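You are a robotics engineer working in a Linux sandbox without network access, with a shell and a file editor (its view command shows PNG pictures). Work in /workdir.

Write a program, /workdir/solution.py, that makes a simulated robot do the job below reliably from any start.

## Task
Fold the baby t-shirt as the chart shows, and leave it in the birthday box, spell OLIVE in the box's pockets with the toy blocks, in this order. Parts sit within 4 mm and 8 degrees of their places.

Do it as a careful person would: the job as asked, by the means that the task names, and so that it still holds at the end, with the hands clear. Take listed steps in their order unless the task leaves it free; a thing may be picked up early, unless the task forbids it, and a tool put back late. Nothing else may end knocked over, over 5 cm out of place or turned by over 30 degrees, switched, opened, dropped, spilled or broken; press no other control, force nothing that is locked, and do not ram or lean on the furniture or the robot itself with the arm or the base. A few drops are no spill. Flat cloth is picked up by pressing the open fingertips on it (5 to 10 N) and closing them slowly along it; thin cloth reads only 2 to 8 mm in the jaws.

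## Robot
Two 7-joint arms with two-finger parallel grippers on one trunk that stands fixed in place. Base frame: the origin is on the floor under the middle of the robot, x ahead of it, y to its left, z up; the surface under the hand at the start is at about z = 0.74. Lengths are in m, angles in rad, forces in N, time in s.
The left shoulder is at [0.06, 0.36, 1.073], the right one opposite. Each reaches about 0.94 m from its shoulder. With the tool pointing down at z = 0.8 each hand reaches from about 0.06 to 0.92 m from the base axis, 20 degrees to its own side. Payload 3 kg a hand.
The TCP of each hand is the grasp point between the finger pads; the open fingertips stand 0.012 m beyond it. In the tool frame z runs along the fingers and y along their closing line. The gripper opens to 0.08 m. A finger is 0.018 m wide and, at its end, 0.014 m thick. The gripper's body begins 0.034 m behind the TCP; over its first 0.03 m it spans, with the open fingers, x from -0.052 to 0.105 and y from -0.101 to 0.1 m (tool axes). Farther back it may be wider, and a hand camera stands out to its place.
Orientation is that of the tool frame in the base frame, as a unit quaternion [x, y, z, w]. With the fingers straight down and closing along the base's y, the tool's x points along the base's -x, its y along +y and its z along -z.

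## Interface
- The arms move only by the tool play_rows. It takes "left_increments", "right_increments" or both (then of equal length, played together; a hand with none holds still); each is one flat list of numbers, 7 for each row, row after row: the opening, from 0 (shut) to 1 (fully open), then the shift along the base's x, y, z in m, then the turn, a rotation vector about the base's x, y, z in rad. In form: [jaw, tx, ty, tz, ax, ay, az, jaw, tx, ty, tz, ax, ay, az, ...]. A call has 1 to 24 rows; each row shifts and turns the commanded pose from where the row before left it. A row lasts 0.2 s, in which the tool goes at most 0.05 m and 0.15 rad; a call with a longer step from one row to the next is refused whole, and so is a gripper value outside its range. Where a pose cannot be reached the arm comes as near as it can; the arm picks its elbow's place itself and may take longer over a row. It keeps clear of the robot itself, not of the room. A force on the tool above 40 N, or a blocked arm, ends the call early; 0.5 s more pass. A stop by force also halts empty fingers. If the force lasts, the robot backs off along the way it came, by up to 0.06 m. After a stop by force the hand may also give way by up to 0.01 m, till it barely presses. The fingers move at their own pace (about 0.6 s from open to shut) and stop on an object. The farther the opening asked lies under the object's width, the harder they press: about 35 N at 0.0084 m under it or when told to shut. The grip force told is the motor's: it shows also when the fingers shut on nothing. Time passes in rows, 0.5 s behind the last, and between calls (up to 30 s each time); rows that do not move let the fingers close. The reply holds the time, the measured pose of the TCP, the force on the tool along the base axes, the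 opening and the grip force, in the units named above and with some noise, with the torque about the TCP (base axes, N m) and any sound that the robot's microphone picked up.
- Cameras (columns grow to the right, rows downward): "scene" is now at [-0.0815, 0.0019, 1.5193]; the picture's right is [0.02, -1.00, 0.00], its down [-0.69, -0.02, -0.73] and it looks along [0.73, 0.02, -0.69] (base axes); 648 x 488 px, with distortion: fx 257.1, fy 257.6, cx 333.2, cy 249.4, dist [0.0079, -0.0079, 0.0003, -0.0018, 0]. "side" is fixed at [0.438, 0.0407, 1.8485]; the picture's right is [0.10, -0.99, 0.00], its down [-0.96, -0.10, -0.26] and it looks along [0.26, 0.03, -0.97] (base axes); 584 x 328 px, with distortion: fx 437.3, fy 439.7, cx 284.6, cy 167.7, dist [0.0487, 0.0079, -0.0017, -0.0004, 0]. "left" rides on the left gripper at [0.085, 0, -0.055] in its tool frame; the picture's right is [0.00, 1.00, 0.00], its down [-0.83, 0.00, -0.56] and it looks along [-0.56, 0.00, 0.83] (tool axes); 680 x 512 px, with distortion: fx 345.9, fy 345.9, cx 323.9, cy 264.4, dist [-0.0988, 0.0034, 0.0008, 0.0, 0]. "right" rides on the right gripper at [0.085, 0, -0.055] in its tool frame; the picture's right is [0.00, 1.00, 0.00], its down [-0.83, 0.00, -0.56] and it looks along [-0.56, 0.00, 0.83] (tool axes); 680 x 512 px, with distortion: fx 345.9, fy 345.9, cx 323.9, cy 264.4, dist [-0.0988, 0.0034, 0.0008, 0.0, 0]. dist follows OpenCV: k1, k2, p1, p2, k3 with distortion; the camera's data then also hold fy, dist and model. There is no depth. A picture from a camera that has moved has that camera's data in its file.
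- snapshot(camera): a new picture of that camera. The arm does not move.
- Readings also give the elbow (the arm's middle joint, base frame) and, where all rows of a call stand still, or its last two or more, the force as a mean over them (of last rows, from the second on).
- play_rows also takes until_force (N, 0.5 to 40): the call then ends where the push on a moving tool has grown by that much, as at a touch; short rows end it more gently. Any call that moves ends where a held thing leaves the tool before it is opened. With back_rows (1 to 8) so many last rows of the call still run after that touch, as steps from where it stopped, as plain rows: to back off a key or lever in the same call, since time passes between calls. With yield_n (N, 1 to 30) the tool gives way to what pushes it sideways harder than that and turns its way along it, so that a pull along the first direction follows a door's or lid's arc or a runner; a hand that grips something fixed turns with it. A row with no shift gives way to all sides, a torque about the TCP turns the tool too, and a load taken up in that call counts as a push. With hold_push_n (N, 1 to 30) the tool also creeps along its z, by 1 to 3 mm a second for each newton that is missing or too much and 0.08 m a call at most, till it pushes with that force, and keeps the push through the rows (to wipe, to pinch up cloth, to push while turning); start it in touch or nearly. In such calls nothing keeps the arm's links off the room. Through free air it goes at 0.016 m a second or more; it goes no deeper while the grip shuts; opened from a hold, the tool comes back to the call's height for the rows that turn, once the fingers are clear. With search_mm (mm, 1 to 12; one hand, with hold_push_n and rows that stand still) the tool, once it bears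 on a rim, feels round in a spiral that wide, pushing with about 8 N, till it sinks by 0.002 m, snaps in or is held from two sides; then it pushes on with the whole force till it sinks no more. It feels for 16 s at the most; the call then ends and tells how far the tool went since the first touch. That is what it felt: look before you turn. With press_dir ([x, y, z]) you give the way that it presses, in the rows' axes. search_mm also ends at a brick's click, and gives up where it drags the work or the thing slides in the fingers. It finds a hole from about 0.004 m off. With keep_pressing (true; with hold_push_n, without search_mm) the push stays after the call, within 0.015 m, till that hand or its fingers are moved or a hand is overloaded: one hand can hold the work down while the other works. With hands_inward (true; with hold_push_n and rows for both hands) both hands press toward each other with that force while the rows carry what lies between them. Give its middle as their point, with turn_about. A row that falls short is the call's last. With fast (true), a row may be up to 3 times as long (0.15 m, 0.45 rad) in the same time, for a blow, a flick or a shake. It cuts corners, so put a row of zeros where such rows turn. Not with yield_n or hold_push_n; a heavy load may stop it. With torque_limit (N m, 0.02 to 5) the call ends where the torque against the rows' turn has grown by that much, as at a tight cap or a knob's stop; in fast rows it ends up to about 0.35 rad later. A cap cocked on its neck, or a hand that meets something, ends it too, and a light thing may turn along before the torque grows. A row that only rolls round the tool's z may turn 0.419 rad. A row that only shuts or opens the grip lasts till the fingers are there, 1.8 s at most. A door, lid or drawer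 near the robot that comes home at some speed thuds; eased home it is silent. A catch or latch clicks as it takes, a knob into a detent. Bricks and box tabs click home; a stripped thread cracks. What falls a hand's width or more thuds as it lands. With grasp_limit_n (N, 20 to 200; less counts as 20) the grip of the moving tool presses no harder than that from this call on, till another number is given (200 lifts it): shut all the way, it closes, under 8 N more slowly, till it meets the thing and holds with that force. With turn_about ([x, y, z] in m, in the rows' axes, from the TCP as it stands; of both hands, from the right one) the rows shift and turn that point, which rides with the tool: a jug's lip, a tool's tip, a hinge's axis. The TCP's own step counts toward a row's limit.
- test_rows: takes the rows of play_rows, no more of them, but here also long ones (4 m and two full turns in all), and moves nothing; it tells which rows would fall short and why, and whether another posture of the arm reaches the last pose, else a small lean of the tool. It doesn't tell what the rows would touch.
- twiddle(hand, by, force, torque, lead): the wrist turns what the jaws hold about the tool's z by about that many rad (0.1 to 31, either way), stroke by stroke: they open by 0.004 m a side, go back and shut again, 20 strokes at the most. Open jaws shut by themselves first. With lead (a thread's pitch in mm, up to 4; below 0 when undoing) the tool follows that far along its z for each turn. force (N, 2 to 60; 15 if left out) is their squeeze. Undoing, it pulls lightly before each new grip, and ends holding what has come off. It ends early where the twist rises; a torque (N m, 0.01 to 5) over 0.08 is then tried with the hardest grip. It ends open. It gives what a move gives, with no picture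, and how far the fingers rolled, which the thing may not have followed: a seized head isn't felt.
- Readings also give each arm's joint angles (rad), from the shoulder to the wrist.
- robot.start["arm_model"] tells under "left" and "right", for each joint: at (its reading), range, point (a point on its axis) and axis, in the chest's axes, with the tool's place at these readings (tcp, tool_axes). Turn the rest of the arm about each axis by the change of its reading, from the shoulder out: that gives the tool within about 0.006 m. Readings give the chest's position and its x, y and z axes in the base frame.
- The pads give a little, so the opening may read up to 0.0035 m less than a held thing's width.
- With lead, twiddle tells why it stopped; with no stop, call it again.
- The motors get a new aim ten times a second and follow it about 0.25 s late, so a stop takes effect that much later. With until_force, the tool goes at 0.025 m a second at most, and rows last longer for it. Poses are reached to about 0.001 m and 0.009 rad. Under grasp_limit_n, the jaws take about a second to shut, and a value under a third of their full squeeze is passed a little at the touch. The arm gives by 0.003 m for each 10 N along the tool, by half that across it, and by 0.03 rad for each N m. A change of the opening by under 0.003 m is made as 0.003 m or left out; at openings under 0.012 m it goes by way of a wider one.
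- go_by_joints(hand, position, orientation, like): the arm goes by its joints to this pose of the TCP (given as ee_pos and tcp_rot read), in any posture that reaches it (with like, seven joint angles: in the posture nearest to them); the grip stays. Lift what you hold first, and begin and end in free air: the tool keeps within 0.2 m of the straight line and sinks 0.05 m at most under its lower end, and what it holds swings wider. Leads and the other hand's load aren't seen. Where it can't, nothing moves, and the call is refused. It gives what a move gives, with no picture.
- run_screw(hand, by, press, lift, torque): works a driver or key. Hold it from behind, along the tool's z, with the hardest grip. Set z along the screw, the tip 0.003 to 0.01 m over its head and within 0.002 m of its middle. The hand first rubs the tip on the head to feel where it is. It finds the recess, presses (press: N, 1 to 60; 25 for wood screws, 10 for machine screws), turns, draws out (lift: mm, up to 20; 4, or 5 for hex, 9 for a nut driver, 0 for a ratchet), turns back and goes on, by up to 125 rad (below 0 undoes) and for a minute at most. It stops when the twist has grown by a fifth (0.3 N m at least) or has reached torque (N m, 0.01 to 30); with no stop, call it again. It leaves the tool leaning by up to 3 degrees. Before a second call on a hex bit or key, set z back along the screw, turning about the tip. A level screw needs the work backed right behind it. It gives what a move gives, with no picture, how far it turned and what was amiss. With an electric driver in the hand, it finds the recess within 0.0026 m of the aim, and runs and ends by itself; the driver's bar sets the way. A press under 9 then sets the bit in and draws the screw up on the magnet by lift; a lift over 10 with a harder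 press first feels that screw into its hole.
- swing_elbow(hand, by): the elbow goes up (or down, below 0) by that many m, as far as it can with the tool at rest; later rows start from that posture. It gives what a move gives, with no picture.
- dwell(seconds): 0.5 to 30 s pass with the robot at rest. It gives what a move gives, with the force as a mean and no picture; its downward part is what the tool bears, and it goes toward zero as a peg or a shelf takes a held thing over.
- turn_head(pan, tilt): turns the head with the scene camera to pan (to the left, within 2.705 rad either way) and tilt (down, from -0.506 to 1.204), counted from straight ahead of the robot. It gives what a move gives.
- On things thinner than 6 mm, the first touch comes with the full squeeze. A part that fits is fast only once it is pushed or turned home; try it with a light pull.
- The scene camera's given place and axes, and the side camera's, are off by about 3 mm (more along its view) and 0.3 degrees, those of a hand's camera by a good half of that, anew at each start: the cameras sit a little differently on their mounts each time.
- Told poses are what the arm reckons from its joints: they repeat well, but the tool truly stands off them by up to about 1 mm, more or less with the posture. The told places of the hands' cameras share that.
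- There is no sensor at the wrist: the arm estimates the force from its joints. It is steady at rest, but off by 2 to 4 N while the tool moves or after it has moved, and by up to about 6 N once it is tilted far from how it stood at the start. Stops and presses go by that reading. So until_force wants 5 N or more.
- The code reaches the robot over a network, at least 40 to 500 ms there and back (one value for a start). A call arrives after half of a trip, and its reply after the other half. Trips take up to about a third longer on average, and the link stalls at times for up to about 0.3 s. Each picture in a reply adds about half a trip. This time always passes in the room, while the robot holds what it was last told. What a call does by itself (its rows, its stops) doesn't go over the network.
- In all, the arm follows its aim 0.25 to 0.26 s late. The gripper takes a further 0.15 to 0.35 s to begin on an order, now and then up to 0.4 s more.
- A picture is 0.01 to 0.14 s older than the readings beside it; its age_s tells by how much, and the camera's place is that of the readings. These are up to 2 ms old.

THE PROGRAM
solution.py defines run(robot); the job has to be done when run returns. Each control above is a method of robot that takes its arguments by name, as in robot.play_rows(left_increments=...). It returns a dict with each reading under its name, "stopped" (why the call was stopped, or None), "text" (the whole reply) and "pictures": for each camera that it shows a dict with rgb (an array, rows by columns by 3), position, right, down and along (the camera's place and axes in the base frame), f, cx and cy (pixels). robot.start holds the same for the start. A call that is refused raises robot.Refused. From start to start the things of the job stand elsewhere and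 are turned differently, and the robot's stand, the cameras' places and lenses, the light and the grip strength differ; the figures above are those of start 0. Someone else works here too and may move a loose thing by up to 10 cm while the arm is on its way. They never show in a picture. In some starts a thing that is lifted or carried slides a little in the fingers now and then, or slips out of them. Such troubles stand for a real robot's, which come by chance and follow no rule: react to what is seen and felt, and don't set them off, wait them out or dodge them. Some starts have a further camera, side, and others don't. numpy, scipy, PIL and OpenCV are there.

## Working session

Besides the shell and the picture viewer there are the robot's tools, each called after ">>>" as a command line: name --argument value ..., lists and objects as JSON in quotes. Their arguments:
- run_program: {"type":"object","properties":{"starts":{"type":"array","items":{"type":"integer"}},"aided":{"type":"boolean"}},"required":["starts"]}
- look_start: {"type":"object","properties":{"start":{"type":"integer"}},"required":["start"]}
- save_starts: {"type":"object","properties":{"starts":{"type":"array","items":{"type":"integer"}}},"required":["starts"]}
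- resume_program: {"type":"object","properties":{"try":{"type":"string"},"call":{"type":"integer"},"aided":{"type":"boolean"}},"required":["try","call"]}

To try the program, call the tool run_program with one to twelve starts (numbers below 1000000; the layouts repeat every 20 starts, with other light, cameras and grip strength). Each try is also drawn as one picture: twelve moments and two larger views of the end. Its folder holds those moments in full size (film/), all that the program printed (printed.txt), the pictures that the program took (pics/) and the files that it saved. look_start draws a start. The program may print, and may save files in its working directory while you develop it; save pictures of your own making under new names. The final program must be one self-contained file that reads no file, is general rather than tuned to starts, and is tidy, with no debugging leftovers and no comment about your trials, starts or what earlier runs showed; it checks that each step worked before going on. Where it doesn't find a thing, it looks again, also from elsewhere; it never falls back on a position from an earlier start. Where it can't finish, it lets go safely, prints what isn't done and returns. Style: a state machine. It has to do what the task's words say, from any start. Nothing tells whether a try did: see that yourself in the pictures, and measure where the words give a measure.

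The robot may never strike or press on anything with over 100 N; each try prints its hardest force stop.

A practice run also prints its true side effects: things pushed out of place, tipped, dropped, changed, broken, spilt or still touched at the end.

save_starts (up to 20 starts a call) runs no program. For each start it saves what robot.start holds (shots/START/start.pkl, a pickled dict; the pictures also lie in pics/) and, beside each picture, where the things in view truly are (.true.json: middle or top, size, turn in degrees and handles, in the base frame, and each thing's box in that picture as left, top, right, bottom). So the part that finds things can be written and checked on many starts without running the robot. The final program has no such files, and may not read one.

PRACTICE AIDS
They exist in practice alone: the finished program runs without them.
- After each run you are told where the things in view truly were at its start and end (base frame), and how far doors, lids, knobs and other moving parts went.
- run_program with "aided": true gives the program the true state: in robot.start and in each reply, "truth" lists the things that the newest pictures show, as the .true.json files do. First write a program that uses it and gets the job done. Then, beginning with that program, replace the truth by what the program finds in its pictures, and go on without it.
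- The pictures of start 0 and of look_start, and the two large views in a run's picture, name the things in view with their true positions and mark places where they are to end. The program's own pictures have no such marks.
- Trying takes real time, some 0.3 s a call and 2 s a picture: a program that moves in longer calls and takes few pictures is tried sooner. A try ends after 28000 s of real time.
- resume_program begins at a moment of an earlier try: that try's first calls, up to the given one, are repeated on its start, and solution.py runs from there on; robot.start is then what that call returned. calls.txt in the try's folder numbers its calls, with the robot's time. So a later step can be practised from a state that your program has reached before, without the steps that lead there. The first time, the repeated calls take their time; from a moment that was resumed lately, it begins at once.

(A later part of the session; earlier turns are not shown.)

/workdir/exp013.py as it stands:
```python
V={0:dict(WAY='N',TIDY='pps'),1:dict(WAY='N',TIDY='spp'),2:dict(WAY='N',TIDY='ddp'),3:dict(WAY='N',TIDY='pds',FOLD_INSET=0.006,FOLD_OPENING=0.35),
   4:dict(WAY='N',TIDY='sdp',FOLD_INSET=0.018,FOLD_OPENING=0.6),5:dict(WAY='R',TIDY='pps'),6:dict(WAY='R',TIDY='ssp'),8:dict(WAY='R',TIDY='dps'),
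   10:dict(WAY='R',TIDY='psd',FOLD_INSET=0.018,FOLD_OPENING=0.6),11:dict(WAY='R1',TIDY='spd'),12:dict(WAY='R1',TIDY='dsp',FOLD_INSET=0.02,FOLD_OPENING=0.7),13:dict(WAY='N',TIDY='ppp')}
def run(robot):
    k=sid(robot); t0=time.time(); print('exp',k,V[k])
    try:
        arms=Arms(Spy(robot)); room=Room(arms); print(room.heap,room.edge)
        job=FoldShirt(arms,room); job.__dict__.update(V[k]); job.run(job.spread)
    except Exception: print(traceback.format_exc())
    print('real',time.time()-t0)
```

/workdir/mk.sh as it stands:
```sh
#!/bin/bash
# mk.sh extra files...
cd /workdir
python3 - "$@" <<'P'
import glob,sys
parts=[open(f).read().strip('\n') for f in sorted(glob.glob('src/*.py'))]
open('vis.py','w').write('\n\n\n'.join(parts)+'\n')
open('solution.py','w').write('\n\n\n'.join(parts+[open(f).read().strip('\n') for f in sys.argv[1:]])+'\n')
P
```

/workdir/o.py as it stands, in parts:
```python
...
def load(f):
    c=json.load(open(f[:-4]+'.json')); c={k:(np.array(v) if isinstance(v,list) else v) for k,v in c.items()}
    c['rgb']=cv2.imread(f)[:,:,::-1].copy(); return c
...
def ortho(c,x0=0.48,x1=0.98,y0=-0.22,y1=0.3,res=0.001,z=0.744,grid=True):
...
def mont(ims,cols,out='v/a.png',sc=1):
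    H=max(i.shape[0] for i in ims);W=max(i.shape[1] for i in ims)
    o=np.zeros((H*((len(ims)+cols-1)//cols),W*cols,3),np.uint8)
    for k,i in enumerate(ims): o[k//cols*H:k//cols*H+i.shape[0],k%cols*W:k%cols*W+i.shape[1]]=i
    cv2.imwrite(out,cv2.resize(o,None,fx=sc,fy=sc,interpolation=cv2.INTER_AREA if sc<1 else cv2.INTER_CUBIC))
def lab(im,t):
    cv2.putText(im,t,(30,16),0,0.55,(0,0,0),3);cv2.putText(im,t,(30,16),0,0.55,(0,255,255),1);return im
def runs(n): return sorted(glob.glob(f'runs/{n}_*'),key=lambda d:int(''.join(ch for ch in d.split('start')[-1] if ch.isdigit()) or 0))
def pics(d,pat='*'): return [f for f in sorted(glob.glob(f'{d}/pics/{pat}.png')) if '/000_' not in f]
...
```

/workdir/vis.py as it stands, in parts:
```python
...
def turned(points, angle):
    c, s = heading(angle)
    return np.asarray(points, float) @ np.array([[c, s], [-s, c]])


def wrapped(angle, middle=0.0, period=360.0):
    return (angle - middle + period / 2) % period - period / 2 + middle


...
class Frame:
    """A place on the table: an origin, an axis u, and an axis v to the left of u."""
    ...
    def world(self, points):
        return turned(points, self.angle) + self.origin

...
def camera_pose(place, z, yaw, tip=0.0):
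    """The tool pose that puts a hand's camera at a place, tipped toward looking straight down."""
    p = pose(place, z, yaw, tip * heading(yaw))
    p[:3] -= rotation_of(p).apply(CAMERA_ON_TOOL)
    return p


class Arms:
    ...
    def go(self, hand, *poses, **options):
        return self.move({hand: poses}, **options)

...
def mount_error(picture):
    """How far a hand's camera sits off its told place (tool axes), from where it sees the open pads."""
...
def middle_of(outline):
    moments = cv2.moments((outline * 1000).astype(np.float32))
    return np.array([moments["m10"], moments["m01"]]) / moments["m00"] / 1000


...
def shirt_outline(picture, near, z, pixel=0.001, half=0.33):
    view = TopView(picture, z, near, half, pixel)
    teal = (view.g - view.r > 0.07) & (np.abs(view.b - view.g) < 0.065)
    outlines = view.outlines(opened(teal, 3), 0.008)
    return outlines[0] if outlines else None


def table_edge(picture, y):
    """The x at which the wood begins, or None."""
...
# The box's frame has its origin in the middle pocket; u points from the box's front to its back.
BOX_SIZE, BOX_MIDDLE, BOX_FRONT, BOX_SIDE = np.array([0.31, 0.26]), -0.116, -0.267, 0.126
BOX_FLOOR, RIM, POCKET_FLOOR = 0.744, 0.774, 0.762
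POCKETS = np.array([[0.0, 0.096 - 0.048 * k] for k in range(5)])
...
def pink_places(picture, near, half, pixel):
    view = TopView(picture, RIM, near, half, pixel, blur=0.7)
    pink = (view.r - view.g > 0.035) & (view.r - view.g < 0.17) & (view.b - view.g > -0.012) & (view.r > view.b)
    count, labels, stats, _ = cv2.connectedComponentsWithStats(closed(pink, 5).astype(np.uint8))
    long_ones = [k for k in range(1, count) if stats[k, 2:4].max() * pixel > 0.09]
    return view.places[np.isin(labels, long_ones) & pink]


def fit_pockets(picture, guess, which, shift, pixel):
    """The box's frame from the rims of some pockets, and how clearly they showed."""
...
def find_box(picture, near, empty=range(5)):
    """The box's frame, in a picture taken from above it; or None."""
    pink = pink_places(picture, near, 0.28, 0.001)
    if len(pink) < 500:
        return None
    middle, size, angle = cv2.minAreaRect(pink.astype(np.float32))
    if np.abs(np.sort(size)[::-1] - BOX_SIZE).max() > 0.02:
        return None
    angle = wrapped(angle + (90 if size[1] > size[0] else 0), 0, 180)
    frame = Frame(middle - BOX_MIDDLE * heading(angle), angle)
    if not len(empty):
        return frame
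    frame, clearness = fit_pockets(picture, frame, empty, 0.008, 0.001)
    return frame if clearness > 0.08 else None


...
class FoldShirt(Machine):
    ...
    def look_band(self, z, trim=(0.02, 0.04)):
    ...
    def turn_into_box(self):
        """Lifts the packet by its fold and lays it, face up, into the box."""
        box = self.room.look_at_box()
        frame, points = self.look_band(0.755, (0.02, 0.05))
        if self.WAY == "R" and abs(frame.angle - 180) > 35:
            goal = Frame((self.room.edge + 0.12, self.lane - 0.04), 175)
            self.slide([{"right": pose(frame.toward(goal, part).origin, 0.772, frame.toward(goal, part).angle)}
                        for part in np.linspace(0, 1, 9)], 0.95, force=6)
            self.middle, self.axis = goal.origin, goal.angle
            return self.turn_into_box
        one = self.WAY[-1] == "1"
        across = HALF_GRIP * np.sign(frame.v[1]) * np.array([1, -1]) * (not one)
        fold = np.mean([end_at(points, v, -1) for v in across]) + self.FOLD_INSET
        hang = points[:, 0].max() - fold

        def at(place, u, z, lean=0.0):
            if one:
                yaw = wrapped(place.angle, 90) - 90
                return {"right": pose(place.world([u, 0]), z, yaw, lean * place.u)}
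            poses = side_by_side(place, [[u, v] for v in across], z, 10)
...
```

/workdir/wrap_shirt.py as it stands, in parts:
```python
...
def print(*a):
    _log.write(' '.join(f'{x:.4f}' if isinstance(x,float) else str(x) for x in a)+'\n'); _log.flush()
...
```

```bash
cd /workdir && python3 - <<'E'
s=open('src/c_box_vision.py').read()
a=s.index('    middle, size, angle = cv2.minAreaRect'); b=s.index('    if not len(empty)')
s=s[:a]+'''    angle = wrapped(cv2.minAreaRect(pink.astype(np.float32))[2], 0, 90)
    low, high = np.percentile(turned(pink, -angle), (0.5, 99.5), axis=0)
    if abs(high[1] - low[1] - 2 * BOX_SIDE - 0.008) > 0.015:
        return None
    frame = Frame(turned([low[0] - BOX_FRONT + 0.004, (low[1] + high[1]) / 2], angle), angle)
'''+s[b:]
s=s.replace("BOX_SIZE, BOX_MIDDLE, BOX_FRONT, BOX_SIDE = np.array([0.31, 0.26]), -0.116, -0.267, 0.126","BOX_MIDDLE, BOX_FRONT, BOX_SIDE = -0.116, -0.267, 0.126")
s=s.replace("0.744, 0.774, 0.762","0.744, 0.772, 0.762")
open('src/c_box_vision.py','w').write(s)
E
cat > src/d_room.py <<'E'
# ---------------------------------------------------------------- where things are

class Room:
    """Keeps track of the table's edge, the heap and the box."""

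    def __init__(self, arms):
        self.arms = arms
        picture = arms.robot.start["pictures"]["scene"]
        self.heap = middle_of(shirt_outline(picture, (0.72, 0.0), 0.76, 0.003, (0.22, 0.6)))
        self.edge = table_edge(picture, self.heap[1])
        pink = pink_places(picture, (0.73, -0.1), (0.25, 0.65), 0.003)
        pink = pink[pink[:, 1] < self.heap[1]]
        self.box = Frame((pink[:, 0].min() - BOX_FRONT, (pink[:, 1].min() + pink[:, 1].max()) / 2), 0)

    def look_at_box(self):
        middle = self.box.world([BOX_MIDDLE, 0])
        self.arms.go("right", camera_pose(middle - (0.065, 0), 1.08, 0, 16), jaw=1.0)
        self.box = find_box(self.arms.picture("right"), middle) or self.box
        print("    box", self.box.origin, self.box.angle)
        return self.box
E
sed -i 's/        box = self.room.look_at_box()\n//' src/e_shirt.py
python3 - <<'E'
s=open('/workdir/src/e_shirt.py').read()
s=s.replace('''        box = self.room.look_at_box()
        frame, points = self.look_band(0.755, (0.02, 0.05))
''','''        frame, points = self.look_band(0.755, (0.02, 0.05))
''')
s=s.replace('''        one = self.WAY[-1] == "1"
''','''        box = self.room.look_at_box()
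        one = self.WAY[-1] == "1"
''')
open('/workdir/src/e_shirt.py','w').write(s)
E
./mk.sh wrap_shirt.py exp013.py
cat > t8.py <<'E'
import o,cv2,numpy as np,pickle,time
from vis import *
np.set_printoptions(precision=4,suppress=True)
for k in (0,1,5,6,9,10,12,13):
    T=pickle.load(open(f'runs/010_start{k}/shots.pkl','rb'))
    for t in T:
        if t['tag'] in('box','box3'):
            c=t['pic']; d=mount_error(c); c=dict(c,position=np.array(c['position'])+Rotation.from_quat(t['rot']['right']).apply(d))
            if t['tag']=='box':
                A=find_box(c,(0.725,-0.3 if k!=9 else -0.5),[]); B=find_box(c,(0.725,-0.3 if k!=9 else -0.5)); print(k,A.origin,round(A.angle,1),B and (B.origin,round(B.angle,2)))
            elif k in(6,9,12):
                F,s=fit_pockets(c,B,range(4),0.006,0.0004); print('   close',d*1000,F.origin,round(F.angle,2),s)
class A: pass
for k in range(20):
    a=A(); a.robot=A(); a.robot.start=pickle.load(open(f'shots/{k}/start.pkl','rb')); r=Room(a); print(k,r.heap.round(3),r.edge and round(r.edge,3),r.box.origin.round(3),end=' | ')
E
python3 t8.py; python3 fake2.py "[2]"; tail -12 log.txt | cut -c1-150
```

```text
0 [ 0.839 -0.301] 0.0 (array([ 0.8394, -0.3014]), 0.0)
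1 [ 0.839  -0.3015] 0.0 (array([ 0.839, -0.302]), -0.25)
5 [ 0.84  -0.301] 0.0 (array([ 0.8396, -0.3005]), 0.0)
6 [ 0.839  -0.2995] 0.0 (array([ 0.8384, -0.2999]), 0.12)
   close [-0.8213  0.6569 -0.0411] [ 0.8409 -0.2993] 0.0 0.23491109162569046
9 [ 0.8397 -0.5007] 0.2 (array([ 0.8401, -0.5012]), -0.06)
   close [0.9543 1.4464 1.5465] [ 0.8415 -0.4994] -0.24 0.20491528138518333
10 [ 0.839  -0.3005] 0.0 (array([ 0.8395, -0.3005]), 0.0)
12 [ 0.839  -0.3035] 0.0 (array([ 0.8385, -0.3039]), 0.0)
   close [ 0.4193  1.4922 -0.742 ] [ 0.8404 -0.3024] -0.12 0.24009880423545837
13 [ 0.8397 -0.3013] -0.3 (array([ 0.8402, -0.3009]), -0.05)
0 [0.769 0.094] 0.514 [ 0.819 -0.302] | 1 [0.769 0.097] 0.52 [ 0.813 -0.294] | 2 [0.761 0.104] 0.516 [ 0.81  -0.288] | 3 [0.755 0.092] 0.51 [ 0.807 -0.298] | 4 [0.753 0.095] 0.498 [ 0.804 -0.292] | 5 [0.759 0.098] 0.51 [ 0.804 -0.292] | 6 [0.754 0.102] 0.51 [ 0.807 -0.29 ] | 7 [0.772 0.095] 0.524 [ 0.813 -0.3  ] | 8 [0.763 0.102] 0.52 [ 0.813 -0.29 ] | 9 [ 0.765 -0.097] 0.52 [ 0.813 -0.489] | 10 [0.768 0.094] 0.51 [ 0.816 -0.3  ] | 11 [0.764 0.096] 0.51 [ 0.81  -0.297] | 12 [0.764 0.091] 0.516 [ 0.81 -0.3 ] | 13 [0.764 0.1  ] 0.512 [ 0.81  -0.294] | 14 [0.755 0.101] 0.508 [ 0.792 -0.291] | 15 [0.772 0.101] 0.522 [ 0.81  -0.291] | 16 [0.765 0.096] 0.508 [ 0.81  -0.297] | 17 [0.747 0.108] 0.518 [ 0.813 -0.29 ] | 18 [0.769 0.094] 0.524 [ 0.819 -0.298] | 19 [0.767 0.106] 0.512 [ 0.816 -0.288] | 76 s: turn_strip
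    band [0.6453 0.0629] 165.0000 length 0.3400 widths [0.15 0.15 0.15 0.15 0.15 0.15]
    pinch {'left': (array([   0.812 ,    0.0721,    0.758 , -105.    ,   -2.5988,    9.5154]), 0.003, 30), 'right': (array([ 0.7851, -0.0284,  0.758 ,
90 s: turn_into_box
    band [0.6112 0.072 ] 165.0000 length 0.1800 widths [0.15 0.15 0.15 0.15 0.15 0.15]
    box [ 0.81  -0.288] 0.0000
    pinch {'left': (array([   0.698 ,    0.1026,    0.76  , -105.    ,    2.5882,    9.6593]), 0.003, 30), 'right': (array([ 0.6711,  0.0021,  0.76  ,
    up {'left': (0.003, 30), 'right': (0.003, 30)}
    laid {'left': (array([  0.577,  -0.194,   0.768, -90.   , -15.   ,  10.   ]), 0.003, 30), 'right': (array([  0.577,  -0.298,   0.768,  90.   , -15
111 s: check
    final ((0.7870000004768372, 0.03799999877810478), (0.08999999612569809, 0.19200003147125244), 90.0) 0.0093
real 1.2146
```

>>> run_program --starts '[0,1,2,3,4,5,6,8,10,11,12,13]' --aided true

```text
start 0: the program ran to its end; ended at 153 s after 60 calls; force stops 0; side effects: none; picture: runs/013_start0/film.png
truly, at the start (base frame, m): birthday box top [0.69, -0.3, 0.744], turned -90.0 degrees; baby t-shirt middle [0.769, 0.098, 0.761], its own corners (two of the hem, then the upper outer ends) [[0.739, 0.003, 0.742], [0.78, 0.033, 0.762], [0.884, 0.055, 0.743], [0.702, 0.172, 0.741]], the middle of its top edge [0.86, 0.1, 0.748], 27% lying open; red toy block middle [0.803, 0.412, 0.756], turned -82.0 degrees; orange toy block middle [0.664, 0.36, 0.756], turned -122.0 degrees; green toy block middle [0.767, 0.355, 0.756], turned -94.0 degrees; blue toy block middle [0.732, 0.478, 0.756], turned -71.0 degrees; purple toy block middle [0.638, 0.447, 0.756], turned -115.0 degrees; birthday box middle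 [0.725, -0.3, 0.757], turned -90.0 degrees; folding chart middle [1.048, -0.005, 0.873], turned -86.0 degrees
truly, at the end (base frame, m): birthday box top [0.688, -0.3, 0.744], turned -90.0 degrees; baby t-shirt middle [0.665, -0.256, 0.758], its own corners (two of the hem, then the upper outer ends) [[0.713, -0.261, 0.755], [0.718, -0.294, 0.749], [0.694, -0.226, 0.756], [0.72, -0.303, 0.76]], the middle of its top edge [0.761, -0.255, 0.746], 28% lying open; red toy block middle [0.803, 0.412, 0.756], turned -82.0 degrees; orange toy block middle [0.664, 0.36, 0.756], turned -122.0 degrees; green toy block middle [0.767, 0.355, 0.756], turned -94.0 degrees; blue toy block middle [0.732, 0.478, 0.756], turned -71.0 degrees; purple toy block middle [0.638, 0.447, 0.756], turned -115.0 degrees; birthday box middle [0.723, -0.3, 0.757], turned -90.0 degrees; folding chart middle [1.048, -0.005, 0.873], turned -86.0 degrees

start 1: the program ran to its end; ended at 153 s after 61 calls; force stops 0; side effects: none; picture: runs/013_start1/film.png
truly, at the start (base frame, m): birthday box top [0.69, -0.3, 0.744], turned -90.0 degrees; baby t-shirt middle [0.769, 0.097, 0.761], its own corners (two of the hem, then the upper outer ends) [[0.739, 0.002, 0.742], [0.781, 0.033, 0.762], [0.884, 0.055, 0.743], [0.702, 0.171, 0.741]], the middle of its top edge [0.86, 0.099, 0.748], 27% lying open; red toy block middle [0.809, 0.44, 0.756], turned -116.0 degrees; orange toy block middle [0.739, 0.314, 0.756], turned -159.0 degrees; green toy block middle [0.874, 0.474, 0.756], turned -92.0 degrees; blue toy block middle [0.812, 0.368, 0.756], turned -36.0 degrees; purple toy block middle [0.615, 0.444, 0.756], turned -104.0 degrees; birthday box middle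 [0.725, -0.3, 0.757], turned -90.0 degrees
truly, at the end (base frame, m): birthday box top [0.688, -0.3, 0.744], turned -90.0 degrees; baby t-shirt middle [0.661, -0.261, 0.762], its own corners (two of the hem, then the upper outer ends) [[0.723, -0.275, 0.752], [0.724, -0.316, 0.749], [0.672, -0.228, 0.763], [0.677, -0.291, 0.775]], the middle of its top edge [0.736, -0.269, 0.746], 24% lying open; red toy block middle [0.809, 0.44, 0.756], turned -116.0 degrees; orange toy block middle [0.739, 0.314, 0.756], turned -159.0 degrees; green toy block middle [0.874, 0.474, 0.756], turned -92.0 degrees; blue toy block middle [0.812, 0.368, 0.756], turned -36.0 degrees; purple toy block middle [0.615, 0.444, 0.756], turned -104.0 degrees; birthday box middle [0.723, -0.301, 0.757], turned -90.0 degrees

start 2: the program ran to its end; ended at 149 s after 58 calls; force stops 0; side effects: none; picture: runs/013_start2/film.png
truly, at the start (base frame, m): birthday box top [0.69, -0.3, 0.744], turned -90.0 degrees; baby t-shirt middle [0.769, 0.097, 0.761], its own corners (two of the hem, then the upper outer ends) [[0.739, 0.002, 0.742], [0.781, 0.033, 0.762], [0.884, 0.055, 0.743], [0.702, 0.171, 0.741]], the middle of its top edge [0.86, 0.099, 0.748], 27% lying open; red toy block middle [0.852, 0.311, 0.756], turned -55.0 degrees; orange toy block middle [0.735, 0.345, 0.756], turned -96.0 degrees; green toy block middle [0.903, 0.421, 0.756], turned -66.0 degrees; blue toy block middle [0.823, 0.408, 0.756], turned -44.0 degrees; purple toy block middle [0.628, 0.421, 0.756], turned -77.0 degrees; birthday box middle [0.725, -0.3, 0.757], turned -90.0 degrees
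truly, at the end (base frame, m): birthday box top [0.688, -0.301, 0.744], turned -90.0 degrees; baby t-shirt middle [0.677, -0.262, 0.76], its own corners (two of the hem, then the upper outer ends) [[0.713, -0.235, 0.752], [0.721, -0.305, 0.75], [0.716, -0.231, 0.754], [0.728, -0.307, 0.761]], the middle of its top edge [0.774, -0.28, 0.749], 28% lying open; red toy block middle [0.852, 0.311, 0.756], turned -55.0 degrees; orange toy block middle [0.735, 0.345, 0.756], turned -96.0 degrees; green toy block middle [0.903, 0.421, 0.756], turned -66.0 degrees; blue toy block middle [0.823, 0.408, 0.756], turned -44.0 degrees; purple toy block middle [0.628, 0.421, 0.756], turned -77.0 degrees; birthday box middle [0.723, -0.301, 0.757], turned -90.0 degrees

start 3: the program ran to its end; ended at 126 s after 55 calls; force stops 0; side effects: none; picture: runs/013_start3/film.png
truly, at the start (base frame, m): birthday box top [0.69, -0.3, 0.744], turned -90.0 degrees; baby t-shirt middle [0.769, 0.097, 0.761], its own corners (two of the hem, then the upper outer ends) [[0.739, 0.002, 0.742], [0.781, 0.033, 0.762], [0.884, 0.055, 0.743], [0.702, 0.171, 0.741]], the middle of its top edge [0.86, 0.099, 0.748], 27% lying open; red toy block middle [0.702, 0.294, 0.756], turned -90.0 degrees; orange toy block middle [0.568, 0.457, 0.756], turned -143.0 degrees; green toy block middle [0.865, 0.318, 0.756], turned -85.0 degrees; blue toy block middle [0.753, 0.294, 0.756], turned -72.0 degrees; purple toy block middle [0.754, 0.365, 0.756], turned -99.0 degrees
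truly, at the end (base frame, m): birthday box top [0.688, -0.301, 0.744], turned -90.0 degrees; baby t-shirt middle [0.678, -0.259, 0.757], its own corners (two of the hem, then the upper outer ends) [[0.735, -0.221, 0.751], [0.716, -0.301, 0.756], [0.734, -0.228, 0.753], [0.727, -0.306, 0.76]], the middle of its top edge [0.776, -0.268, 0.746], 30% lying open; red toy block middle [0.702, 0.294, 0.756], turned -90.0 degrees; orange toy block middle [0.568, 0.457, 0.756], turned -143.0 degrees; green toy block middle [0.865, 0.318, 0.756], turned -85.0 degrees; blue toy block middle [0.753, 0.294, 0.756], turned -72.0 degrees; purple toy block middle [0.754, 0.365, 0.756], turned -99.0 degrees; birthday box middle [0.723, -0.301, 0.757], turned -90.0 degrees

start 4: the program ran to its end; ended at 143 s after 55 calls; force stops 0; side effects: none; picture: runs/013_start4/film.png
truly, at the start (base frame, m): birthday box top [0.69, -0.3, 0.744], turned -90.0 degrees; baby t-shirt middle [0.769, 0.097, 0.761], its own corners (two of the hem, then the upper outer ends) [[0.739, 0.002, 0.742], [0.781, 0.033, 0.762], [0.884, 0.055, 0.743], [0.702, 0.171, 0.741]], the middle of its top edge [0.86, 0.099, 0.748], 27% lying open; red toy block middle [0.719, 0.331, 0.756], turned -79.0 degrees; orange toy block middle [0.581, 0.294, 0.756], turned -93.0 degrees; green toy block middle [0.908, 0.329, 0.756], turned -85.0 degrees; blue toy block middle [0.604, 0.453, 0.756], turned -32.0 degrees; purple toy block middle [0.747, 0.459, 0.756], turned -68.0 degrees; birthday box middle [0.725, -0.3, 0.757], turned -90.0 degrees
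truly, at the end (base frame, m): birthday box top [0.688, -0.3, 0.744], turned -90.0 degrees; baby t-shirt middle [0.644, -0.261, 0.76], its own corners (two of the hem, then the upper outer ends) [[0.683, -0.26, 0.753], [0.697, -0.3, 0.748], [0.665, -0.235, 0.762], [0.688, -0.311, 0.765]], the middle of its top edge [0.742, -0.262, 0.746], 26% lying open; red toy block middle [0.719, 0.331, 0.756], turned -79.0 degrees; orange toy block middle [0.581, 0.294, 0.756], turned -93.0 degrees; green toy block middle [0.908, 0.329, 0.756], turned -85.0 degrees; blue toy block middle [0.604, 0.453, 0.756], turned -32.0 degrees; purple toy block middle [0.747, 0.459, 0.756], turned -68.0 degrees; birthday box middle [0.723, -0.3, 0.757], turned -90.0 degrees

start 5: the program ran to its end; ended at 150 s after 64 calls; force stops 0; side effects: none; picture: runs/013_start5/film.png
truly, at the start (base frame, m): birthday box top [0.69, -0.3, 0.744], turned -90.0 degrees; baby t-shirt middle [0.769, 0.098, 0.761], its own corners (two of the hem, then the upper outer ends) [[0.739, 0.003, 0.742], [0.78, 0.033, 0.762], [0.884, 0.055, 0.743], [0.702, 0.172, 0.741]], the middle of its top edge [0.86, 0.1, 0.748], 27% lying open; red toy block middle [0.926, 0.3, 0.756], turned -120.0 degrees; orange toy block middle [0.6, 0.441, 0.756], turned -102.0 degrees; green toy block middle [0.824, 0.295, 0.756], turned -95.0 degrees; blue toy block middle [0.643, 0.323, 0.756], turned -51.0 degrees; purple toy block middle [0.757, 0.379, 0.756], turned -141.0 degrees; birthday box middle [0.725, -0.3, 0.757], turned -90.0 degrees
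truly, at the end (base frame, m): birthday box top [0.687, -0.3, 0.744], turned -90.0 degrees; baby t-shirt middle [0.673, -0.259, 0.76], its own corners (two of the hem, then the upper outer ends) [[0.729, -0.229, 0.745], [0.715, -0.316, 0.748], [0.711, -0.217, 0.757], [0.732, -0.294, 0.752]], the middle of its top edge [0.771, -0.264, 0.746], 29% lying open; red toy block middle [0.926, 0.3, 0.756], turned -120.0 degrees; orange toy block middle [0.6, 0.441, 0.756], turned -102.0 degrees; green toy block middle [0.824, 0.295, 0.756], turned -95.0 degrees; blue toy block middle [0.643, 0.323, 0.756], turned -51.0 degrees; purple toy block middle [0.757, 0.379, 0.756], turned -141.0 degrees; birthday box middle [0.722, -0.3, 0.757], turned -90.0 degrees

start 6: the program ran to its end; ended at 181 s after 65 calls; force stops 0; side effects: none; picture: runs/013_start6/film.png
truly, at the start (base frame, m): birthday box top [0.69, -0.3, 0.744], turned -90.0 degrees; baby t-shirt middle [0.769, 0.098, 0.761], its own corners (two of the hem, then the upper outer ends) [[0.739, 0.003, 0.742], [0.78, 0.033, 0.762], [0.884, 0.055, 0.743], [0.702, 0.172, 0.741]], the middle of its top edge [0.86, 0.1, 0.748], 27% lying open; red toy block middle [0.762, 0.28, 0.756], turned -82.0 degrees; orange toy block middle [0.587, 0.352, 0.756], turned -96.0 degrees; green toy block middle [0.85, 0.3, 0.756], turned -49.0 degrees; blue toy block middle [0.7, 0.328, 0.756], turned -46.0 degrees; purple toy block middle [0.751, 0.391, 0.756], turned -112.0 degrees; birthday box middle [0.725, -0.3, 0.757], turned -90.0 degrees
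truly, at the end (base frame, m): birthday box top [0.688, -0.3, 0.744], turned -90.0 degrees; baby t-shirt middle [0.668, -0.261, 0.758], its own corners (two of the hem, then the upper outer ends) [[0.718, -0.249, 0.748], [0.711, -0.329, 0.748], [0.698, -0.224, 0.759], [0.712, -0.313, 0.767]], the middle of its top edge [0.766, -0.273, 0.746], 28% lying open; red toy block middle [0.762, 0.28, 0.756], turned -82.0 degrees; orange toy block middle [0.587, 0.352, 0.756], turned -96.0 degrees; green toy block middle [0.85, 0.3, 0.756], turned -49.0 degrees; blue toy block middle [0.7, 0.328, 0.756], turned -46.0 degrees; purple toy block middle [0.751, 0.391, 0.756], turned -112.0 degrees; birthday box middle [0.723, -0.3, 0.757], turned -90.0 degrees

start 8: the program ran to its end; ended at 176 s after 65 calls; force stops 0; side effects: none; picture: runs/013_start8/film.png
truly, at the start (base frame, m): birthday box top [0.69, -0.3, 0.744], turned -90.0 degrees; baby t-shirt middle [0.769, 0.097, 0.761], its own corners (two of the hem, then the upper outer ends) [[0.739, 0.002, 0.742], [0.781, 0.033, 0.762], [0.884, 0.055, 0.743], [0.702, 0.171, 0.741]], the middle of its top edge [0.86, 0.099, 0.748], 27% lying open; red toy block middle [0.715, 0.296, 0.756], turned -51.0 degrees; orange toy block middle [0.708, 0.357, 0.756], turned -93.0 degrees; green toy block middle [0.867, 0.342, 0.756], turned -102.0 degrees; blue toy block middle [0.857, 0.442, 0.756], turned -43.0 degrees; purple toy block middle [0.79, 0.461, 0.756], turned -96.0 degrees; birthday box middle [0.725, -0.3, 0.757], turned -90.0 degrees
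truly, at the end (base frame, m): birthday box top [0.689, -0.3, 0.744], turned -90.0 degrees; baby t-shirt middle [0.67, -0.259, 0.761], its own corners (two of the hem, then the upper outer ends) [[0.725, -0.241, 0.749], [0.702, -0.324, 0.753], [0.711, -0.218, 0.761], [0.708, -0.301, 0.769]], the middle of its top edge [0.763, -0.263, 0.746], 27% lying open; red toy block middle [0.715, 0.296, 0.756], turned -51.0 degrees; orange toy block middle [0.708, 0.357, 0.756], turned -93.0 degrees; green toy block middle [0.867, 0.342, 0.756], turned -102.0 degrees; blue toy block middle [0.857, 0.442, 0.756], turned -43.0 degrees; purple toy block middle [0.79, 0.461, 0.756], turned -96.0 degrees; birthday box middle [0.724, -0.3, 0.757], turned -90.0 degrees

start 10: the program ran to its end; ended at 182 s after 65 calls; force stops 0; side effects: none; picture: runs/013_start10/film.png
truly, at the start (base frame, m): birthday box top [0.69, -0.3, 0.744], turned -90.0 degrees; baby t-shirt middle [0.769, 0.098, 0.761], its own corners (two of the hem, then the upper outer ends) [[0.739, 0.003, 0.742], [0.78, 0.033, 0.762], [0.884, 0.055, 0.743], [0.702, 0.172, 0.741]], the middle of its top edge [0.86, 0.1, 0.748], 27% lying open; red toy block middle [0.785, 0.329, 0.756], turned -59.0 degrees; orange toy block middle [0.661, 0.353, 0.756], turned -101.0 degrees; green toy block middle [0.944, 0.369, 0.756], turned -50.0 degrees; blue toy block middle [0.599, 0.433, 0.756], turned -4.0 degrees; purple toy block middle [0.725, 0.413, 0.756], turned -114.0 degrees
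truly, at the end (base frame, m): birthday box top [0.69, -0.3, 0.744], turned -90.0 degrees; baby t-shirt middle [0.644, -0.259, 0.76], its own corners (two of the hem, then the upper outer ends) [[0.719, -0.252, 0.747], [0.699, -0.295, 0.748], [0.669, -0.217, 0.762], [0.67, -0.294, 0.763]], the middle of its top edge [0.734, -0.261, 0.746], 25% lying open; red toy block middle [0.785, 0.329, 0.756], turned -59.0 degrees; orange toy block middle [0.661, 0.353, 0.756], turned -101.0 degrees; green toy block middle [0.944, 0.369, 0.756], turned -50.0 degrees; blue toy block middle [0.599, 0.433, 0.756], turned -4.0 degrees; purple toy block middle [0.725, 0.413, 0.756], turned -114.0 degrees; birthday box middle [0.725, -0.3, 0.757], turned -90.0 degrees

start 11: the program ran to its end; ended at 134 s after 52 calls; force stops 0; side effects: none; picture: runs/013_start11/film.png
truly, at the start (base frame, m): birthday box top [0.69, -0.3, 0.744], turned -90.0 degrees; baby t-shirt middle [0.769, 0.097, 0.761], its own corners (two of the hem, then the upper outer ends) [[0.739, 0.002, 0.742], [0.781, 0.033, 0.762], [0.884, 0.055, 0.743], [0.702, 0.171, 0.741]], the middle of its top edge [0.86, 0.099, 0.748], 27% lying open; red toy block middle [0.737, 0.351, 0.756], turned -97.0 degrees; orange toy block middle [0.587, 0.418, 0.756], turned -150.0 degrees; green toy block middle [0.819, 0.34, 0.756], turned -93.0 degrees; blue toy block middle [0.851, 0.45, 0.756], turned -69.0 degrees; purple toy block middle [0.686, 0.291, 0.756], turned -140.0 degrees; birthday box middle [0.725, -0.3, 0.757], turned -90.0 degrees
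truly, at the end (base frame, m): birthday box top [0.69, -0.3, 0.744], turned -90.0 degrees; baby t-shirt middle [0.693, -0.296, 0.764], its own corners (two of the hem, then the upper outer ends) [[0.727, -0.269, 0.753], [0.732, -0.318, 0.751], [0.733, -0.264, 0.749], [0.732, -0.351, 0.764]], the middle of its top edge [0.784, -0.281, 0.746], 26% lying open; red toy block middle [0.737, 0.351, 0.756], turned -97.0 degrees; orange toy block middle [0.587, 0.418, 0.756], turned -150.0 degrees; green toy block middle [0.819, 0.34, 0.756], turned -93.0 degrees; blue toy block middle [0.851, 0.45, 0.756], turned -69.0 degrees; purple toy block middle [0.686, 0.291, 0.756], turned -140.0 degrees; birthday box middle [0.725, -0.3, 0.757], turned -90.0 degrees

start 12: the program ran to its end; ended at 173 s after 72 calls; force stops 0; side effects: none; picture: runs/013_start12/film.png
truly, at the start (base frame, m): birthday box top [0.69, -0.3, 0.744], turned -90.0 degrees; baby t-shirt middle [0.769, 0.097, 0.761], its own corners (two of the hem, then the upper outer ends) [[0.739, 0.002, 0.742], [0.781, 0.033, 0.762], [0.884, 0.055, 0.743], [0.702, 0.171, 0.741]], the middle of its top edge [0.86, 0.099, 0.748], 27% lying open; red toy block middle [0.807, 0.37, 0.756], turned -69.0 degrees; orange toy block middle [0.592, 0.398, 0.756], turned -114.0 degrees; green toy block middle [0.919, 0.441, 0.756], turned -86.0 degrees; blue toy block middle [0.714, 0.345, 0.756], turned -47.0 degrees; purple toy block middle [0.803, 0.288, 0.756], turned -76.0 degrees; birthday box middle [0.725, -0.3, 0.757], turned -90.0 degrees
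truly, at the end (base frame, m): birthday box top [0.69, -0.3, 0.744], turned -90.0 degrees; baby t-shirt middle [0.682, -0.295, 0.764], its own corners (two of the hem, then the upper outer ends) [[0.728, -0.297, 0.751], [0.727, -0.335, 0.76], [0.698, -0.252, 0.755], [0.718, -0.336, 0.772]], the middle of its top edge [0.774, -0.287, 0.759], 24% lying open; red toy block middle [0.807, 0.37, 0.756], turned -69.0 degrees; orange toy block middle [0.592, 0.398, 0.756], turned -114.0 degrees; green toy block middle [0.919, 0.441, 0.756], turned -86.0 degrees; blue toy block middle [0.714, 0.345, 0.756], turned -47.0 degrees; purple toy block middle [0.803, 0.288, 0.756], turned -76.0 degrees; birthday box middle [0.725, -0.3, 0.757], turned -90.0 degrees

start 13: the program ran to its end; ended at 157 s after 57 calls; force stops 0; side effects: none; picture: runs/013_start13/film.png
truly, at the start (base frame, m): birthday box top [0.69, -0.3, 0.744], turned -90.0 degrees; baby t-shirt middle [0.769, 0.098, 0.761], its own corners (two of the hem, then the upper outer ends) [[0.739, 0.003, 0.742], [0.78, 0.033, 0.762], [0.884, 0.055, 0.743], [0.702, 0.172, 0.741]], the middle of its top edge [0.86, 0.1, 0.748], 27% lying open; red toy block middle [0.89, 0.35, 0.756], turned -94.0 degrees; orange toy block middle [0.586, 0.448, 0.756], turned -112.0 degrees; green toy block middle [0.813, 0.473, 0.756], turned -34.0 degrees; blue toy block middle [0.794, 0.352, 0.756], turned -23.0 degrees; purple toy block middle [0.638, 0.319, 0.756], turned -67.0 degrees
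truly, at the end (base frame, m): birthday box top [0.689, -0.3, 0.744], turned -90.0 degrees; baby t-shirt middle [0.664, -0.26, 0.76], its own corners (two of the hem, then the upper outer ends) [[0.722, -0.259, 0.751], [0.716, -0.306, 0.754], [0.701, -0.218, 0.758], [0.704, -0.305, 0.763]], the middle of its top edge [0.761, -0.261, 0.746], 28% lying open; red toy block middle [0.89, 0.35, 0.756], turned -94.0 degrees; orange toy block middle [0.586, 0.448, 0.756], turned -112.0 degrees; green toy block middle [0.813, 0.473, 0.756], turned -34.0 degrees; blue toy block middle [0.794, 0.352, 0.756], turned -23.0 degrees; purple toy block middle [0.638, 0.319, 0.756], turned -67.0 degrees; birthday box middle [0.724, -0.3, 0.757], turned -90.0 degrees
```

```bash
cd /workdir && cat > fin.py <<'E'
import o,sys,cv2,numpy as np
# fin.py run pattern index [res] : one ortho picture per start around the box
run,pat,idx=sys.argv[1],sys.argv[2],int(sys.argv[3]); res=float(sys.argv[4]) if len(sys.argv)>4 else 0.0007
ims=[]
for d in o.runs(run):
    k=d.split('start')[-1]; fs=o.pics(d,'*'+pat)
    if not fs: continue
    c=o.load(fs[idx]); y=-0.2 if int(k)%20==9 else 0
    ims.append(o.lab(o.ortho(c,x0=0.55,x1=0.89,y0=-0.45+y,y1=-0.15+y,res=res,z=0.758),k))
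o.mont(ims,4)
E
python3 fin.py 013 right -1; grep -h -E "final|real" runs/013_start{0,1,2,3,4,5,6,8,10,11,12,13}/log.txt | cut -c1-150 | sed -E 's/([0-9]\.[0-9]{3})[0-9]+/\1/g' | paste - -
```

```text
    final ((0.674, -0.255), (0.181, 0.148), -0.0) 0.024	real 2694.151
    final ((0.669, -0.266), (0.167, 0.152), 2.663) 0.021	real 2609.645
    final ((0.690, -0.261), (0.158, 0.186), 83.796) 0.025	real 2511.684
    final ((0.688, -0.258), (0.161, 0.192), 83.990) 0.026	real 2167.122
    final ((0.656, -0.262), (0.145, 0.183), 90.0) 0.023	real 2512.522
    final ((0.681, -0.259), (0.155, 0.189), 88.726) 0.025	real 2509.212
    final ((0.678, -0.263), (0.152, 0.187), 85.236) 0.025	real 2891.357
    final ((0.680, -0.259), (0.150, 0.183), 87.336) 0.024	real 2944.551
    final ((0.655, -0.259), (0.148, 0.170), 88.652) 0.022	real 3103.706
    final ((0.701, -0.294), (0.145, 0.185), 90.0) 0.022	real 2274.071
    final ((0.693, -0.295), (0.181, 0.134), 9.057) 0.021	real 2809.572
    final ((0.673, -0.258), (0.151, 0.187), 87.336) 0.024	real 2781.576
```

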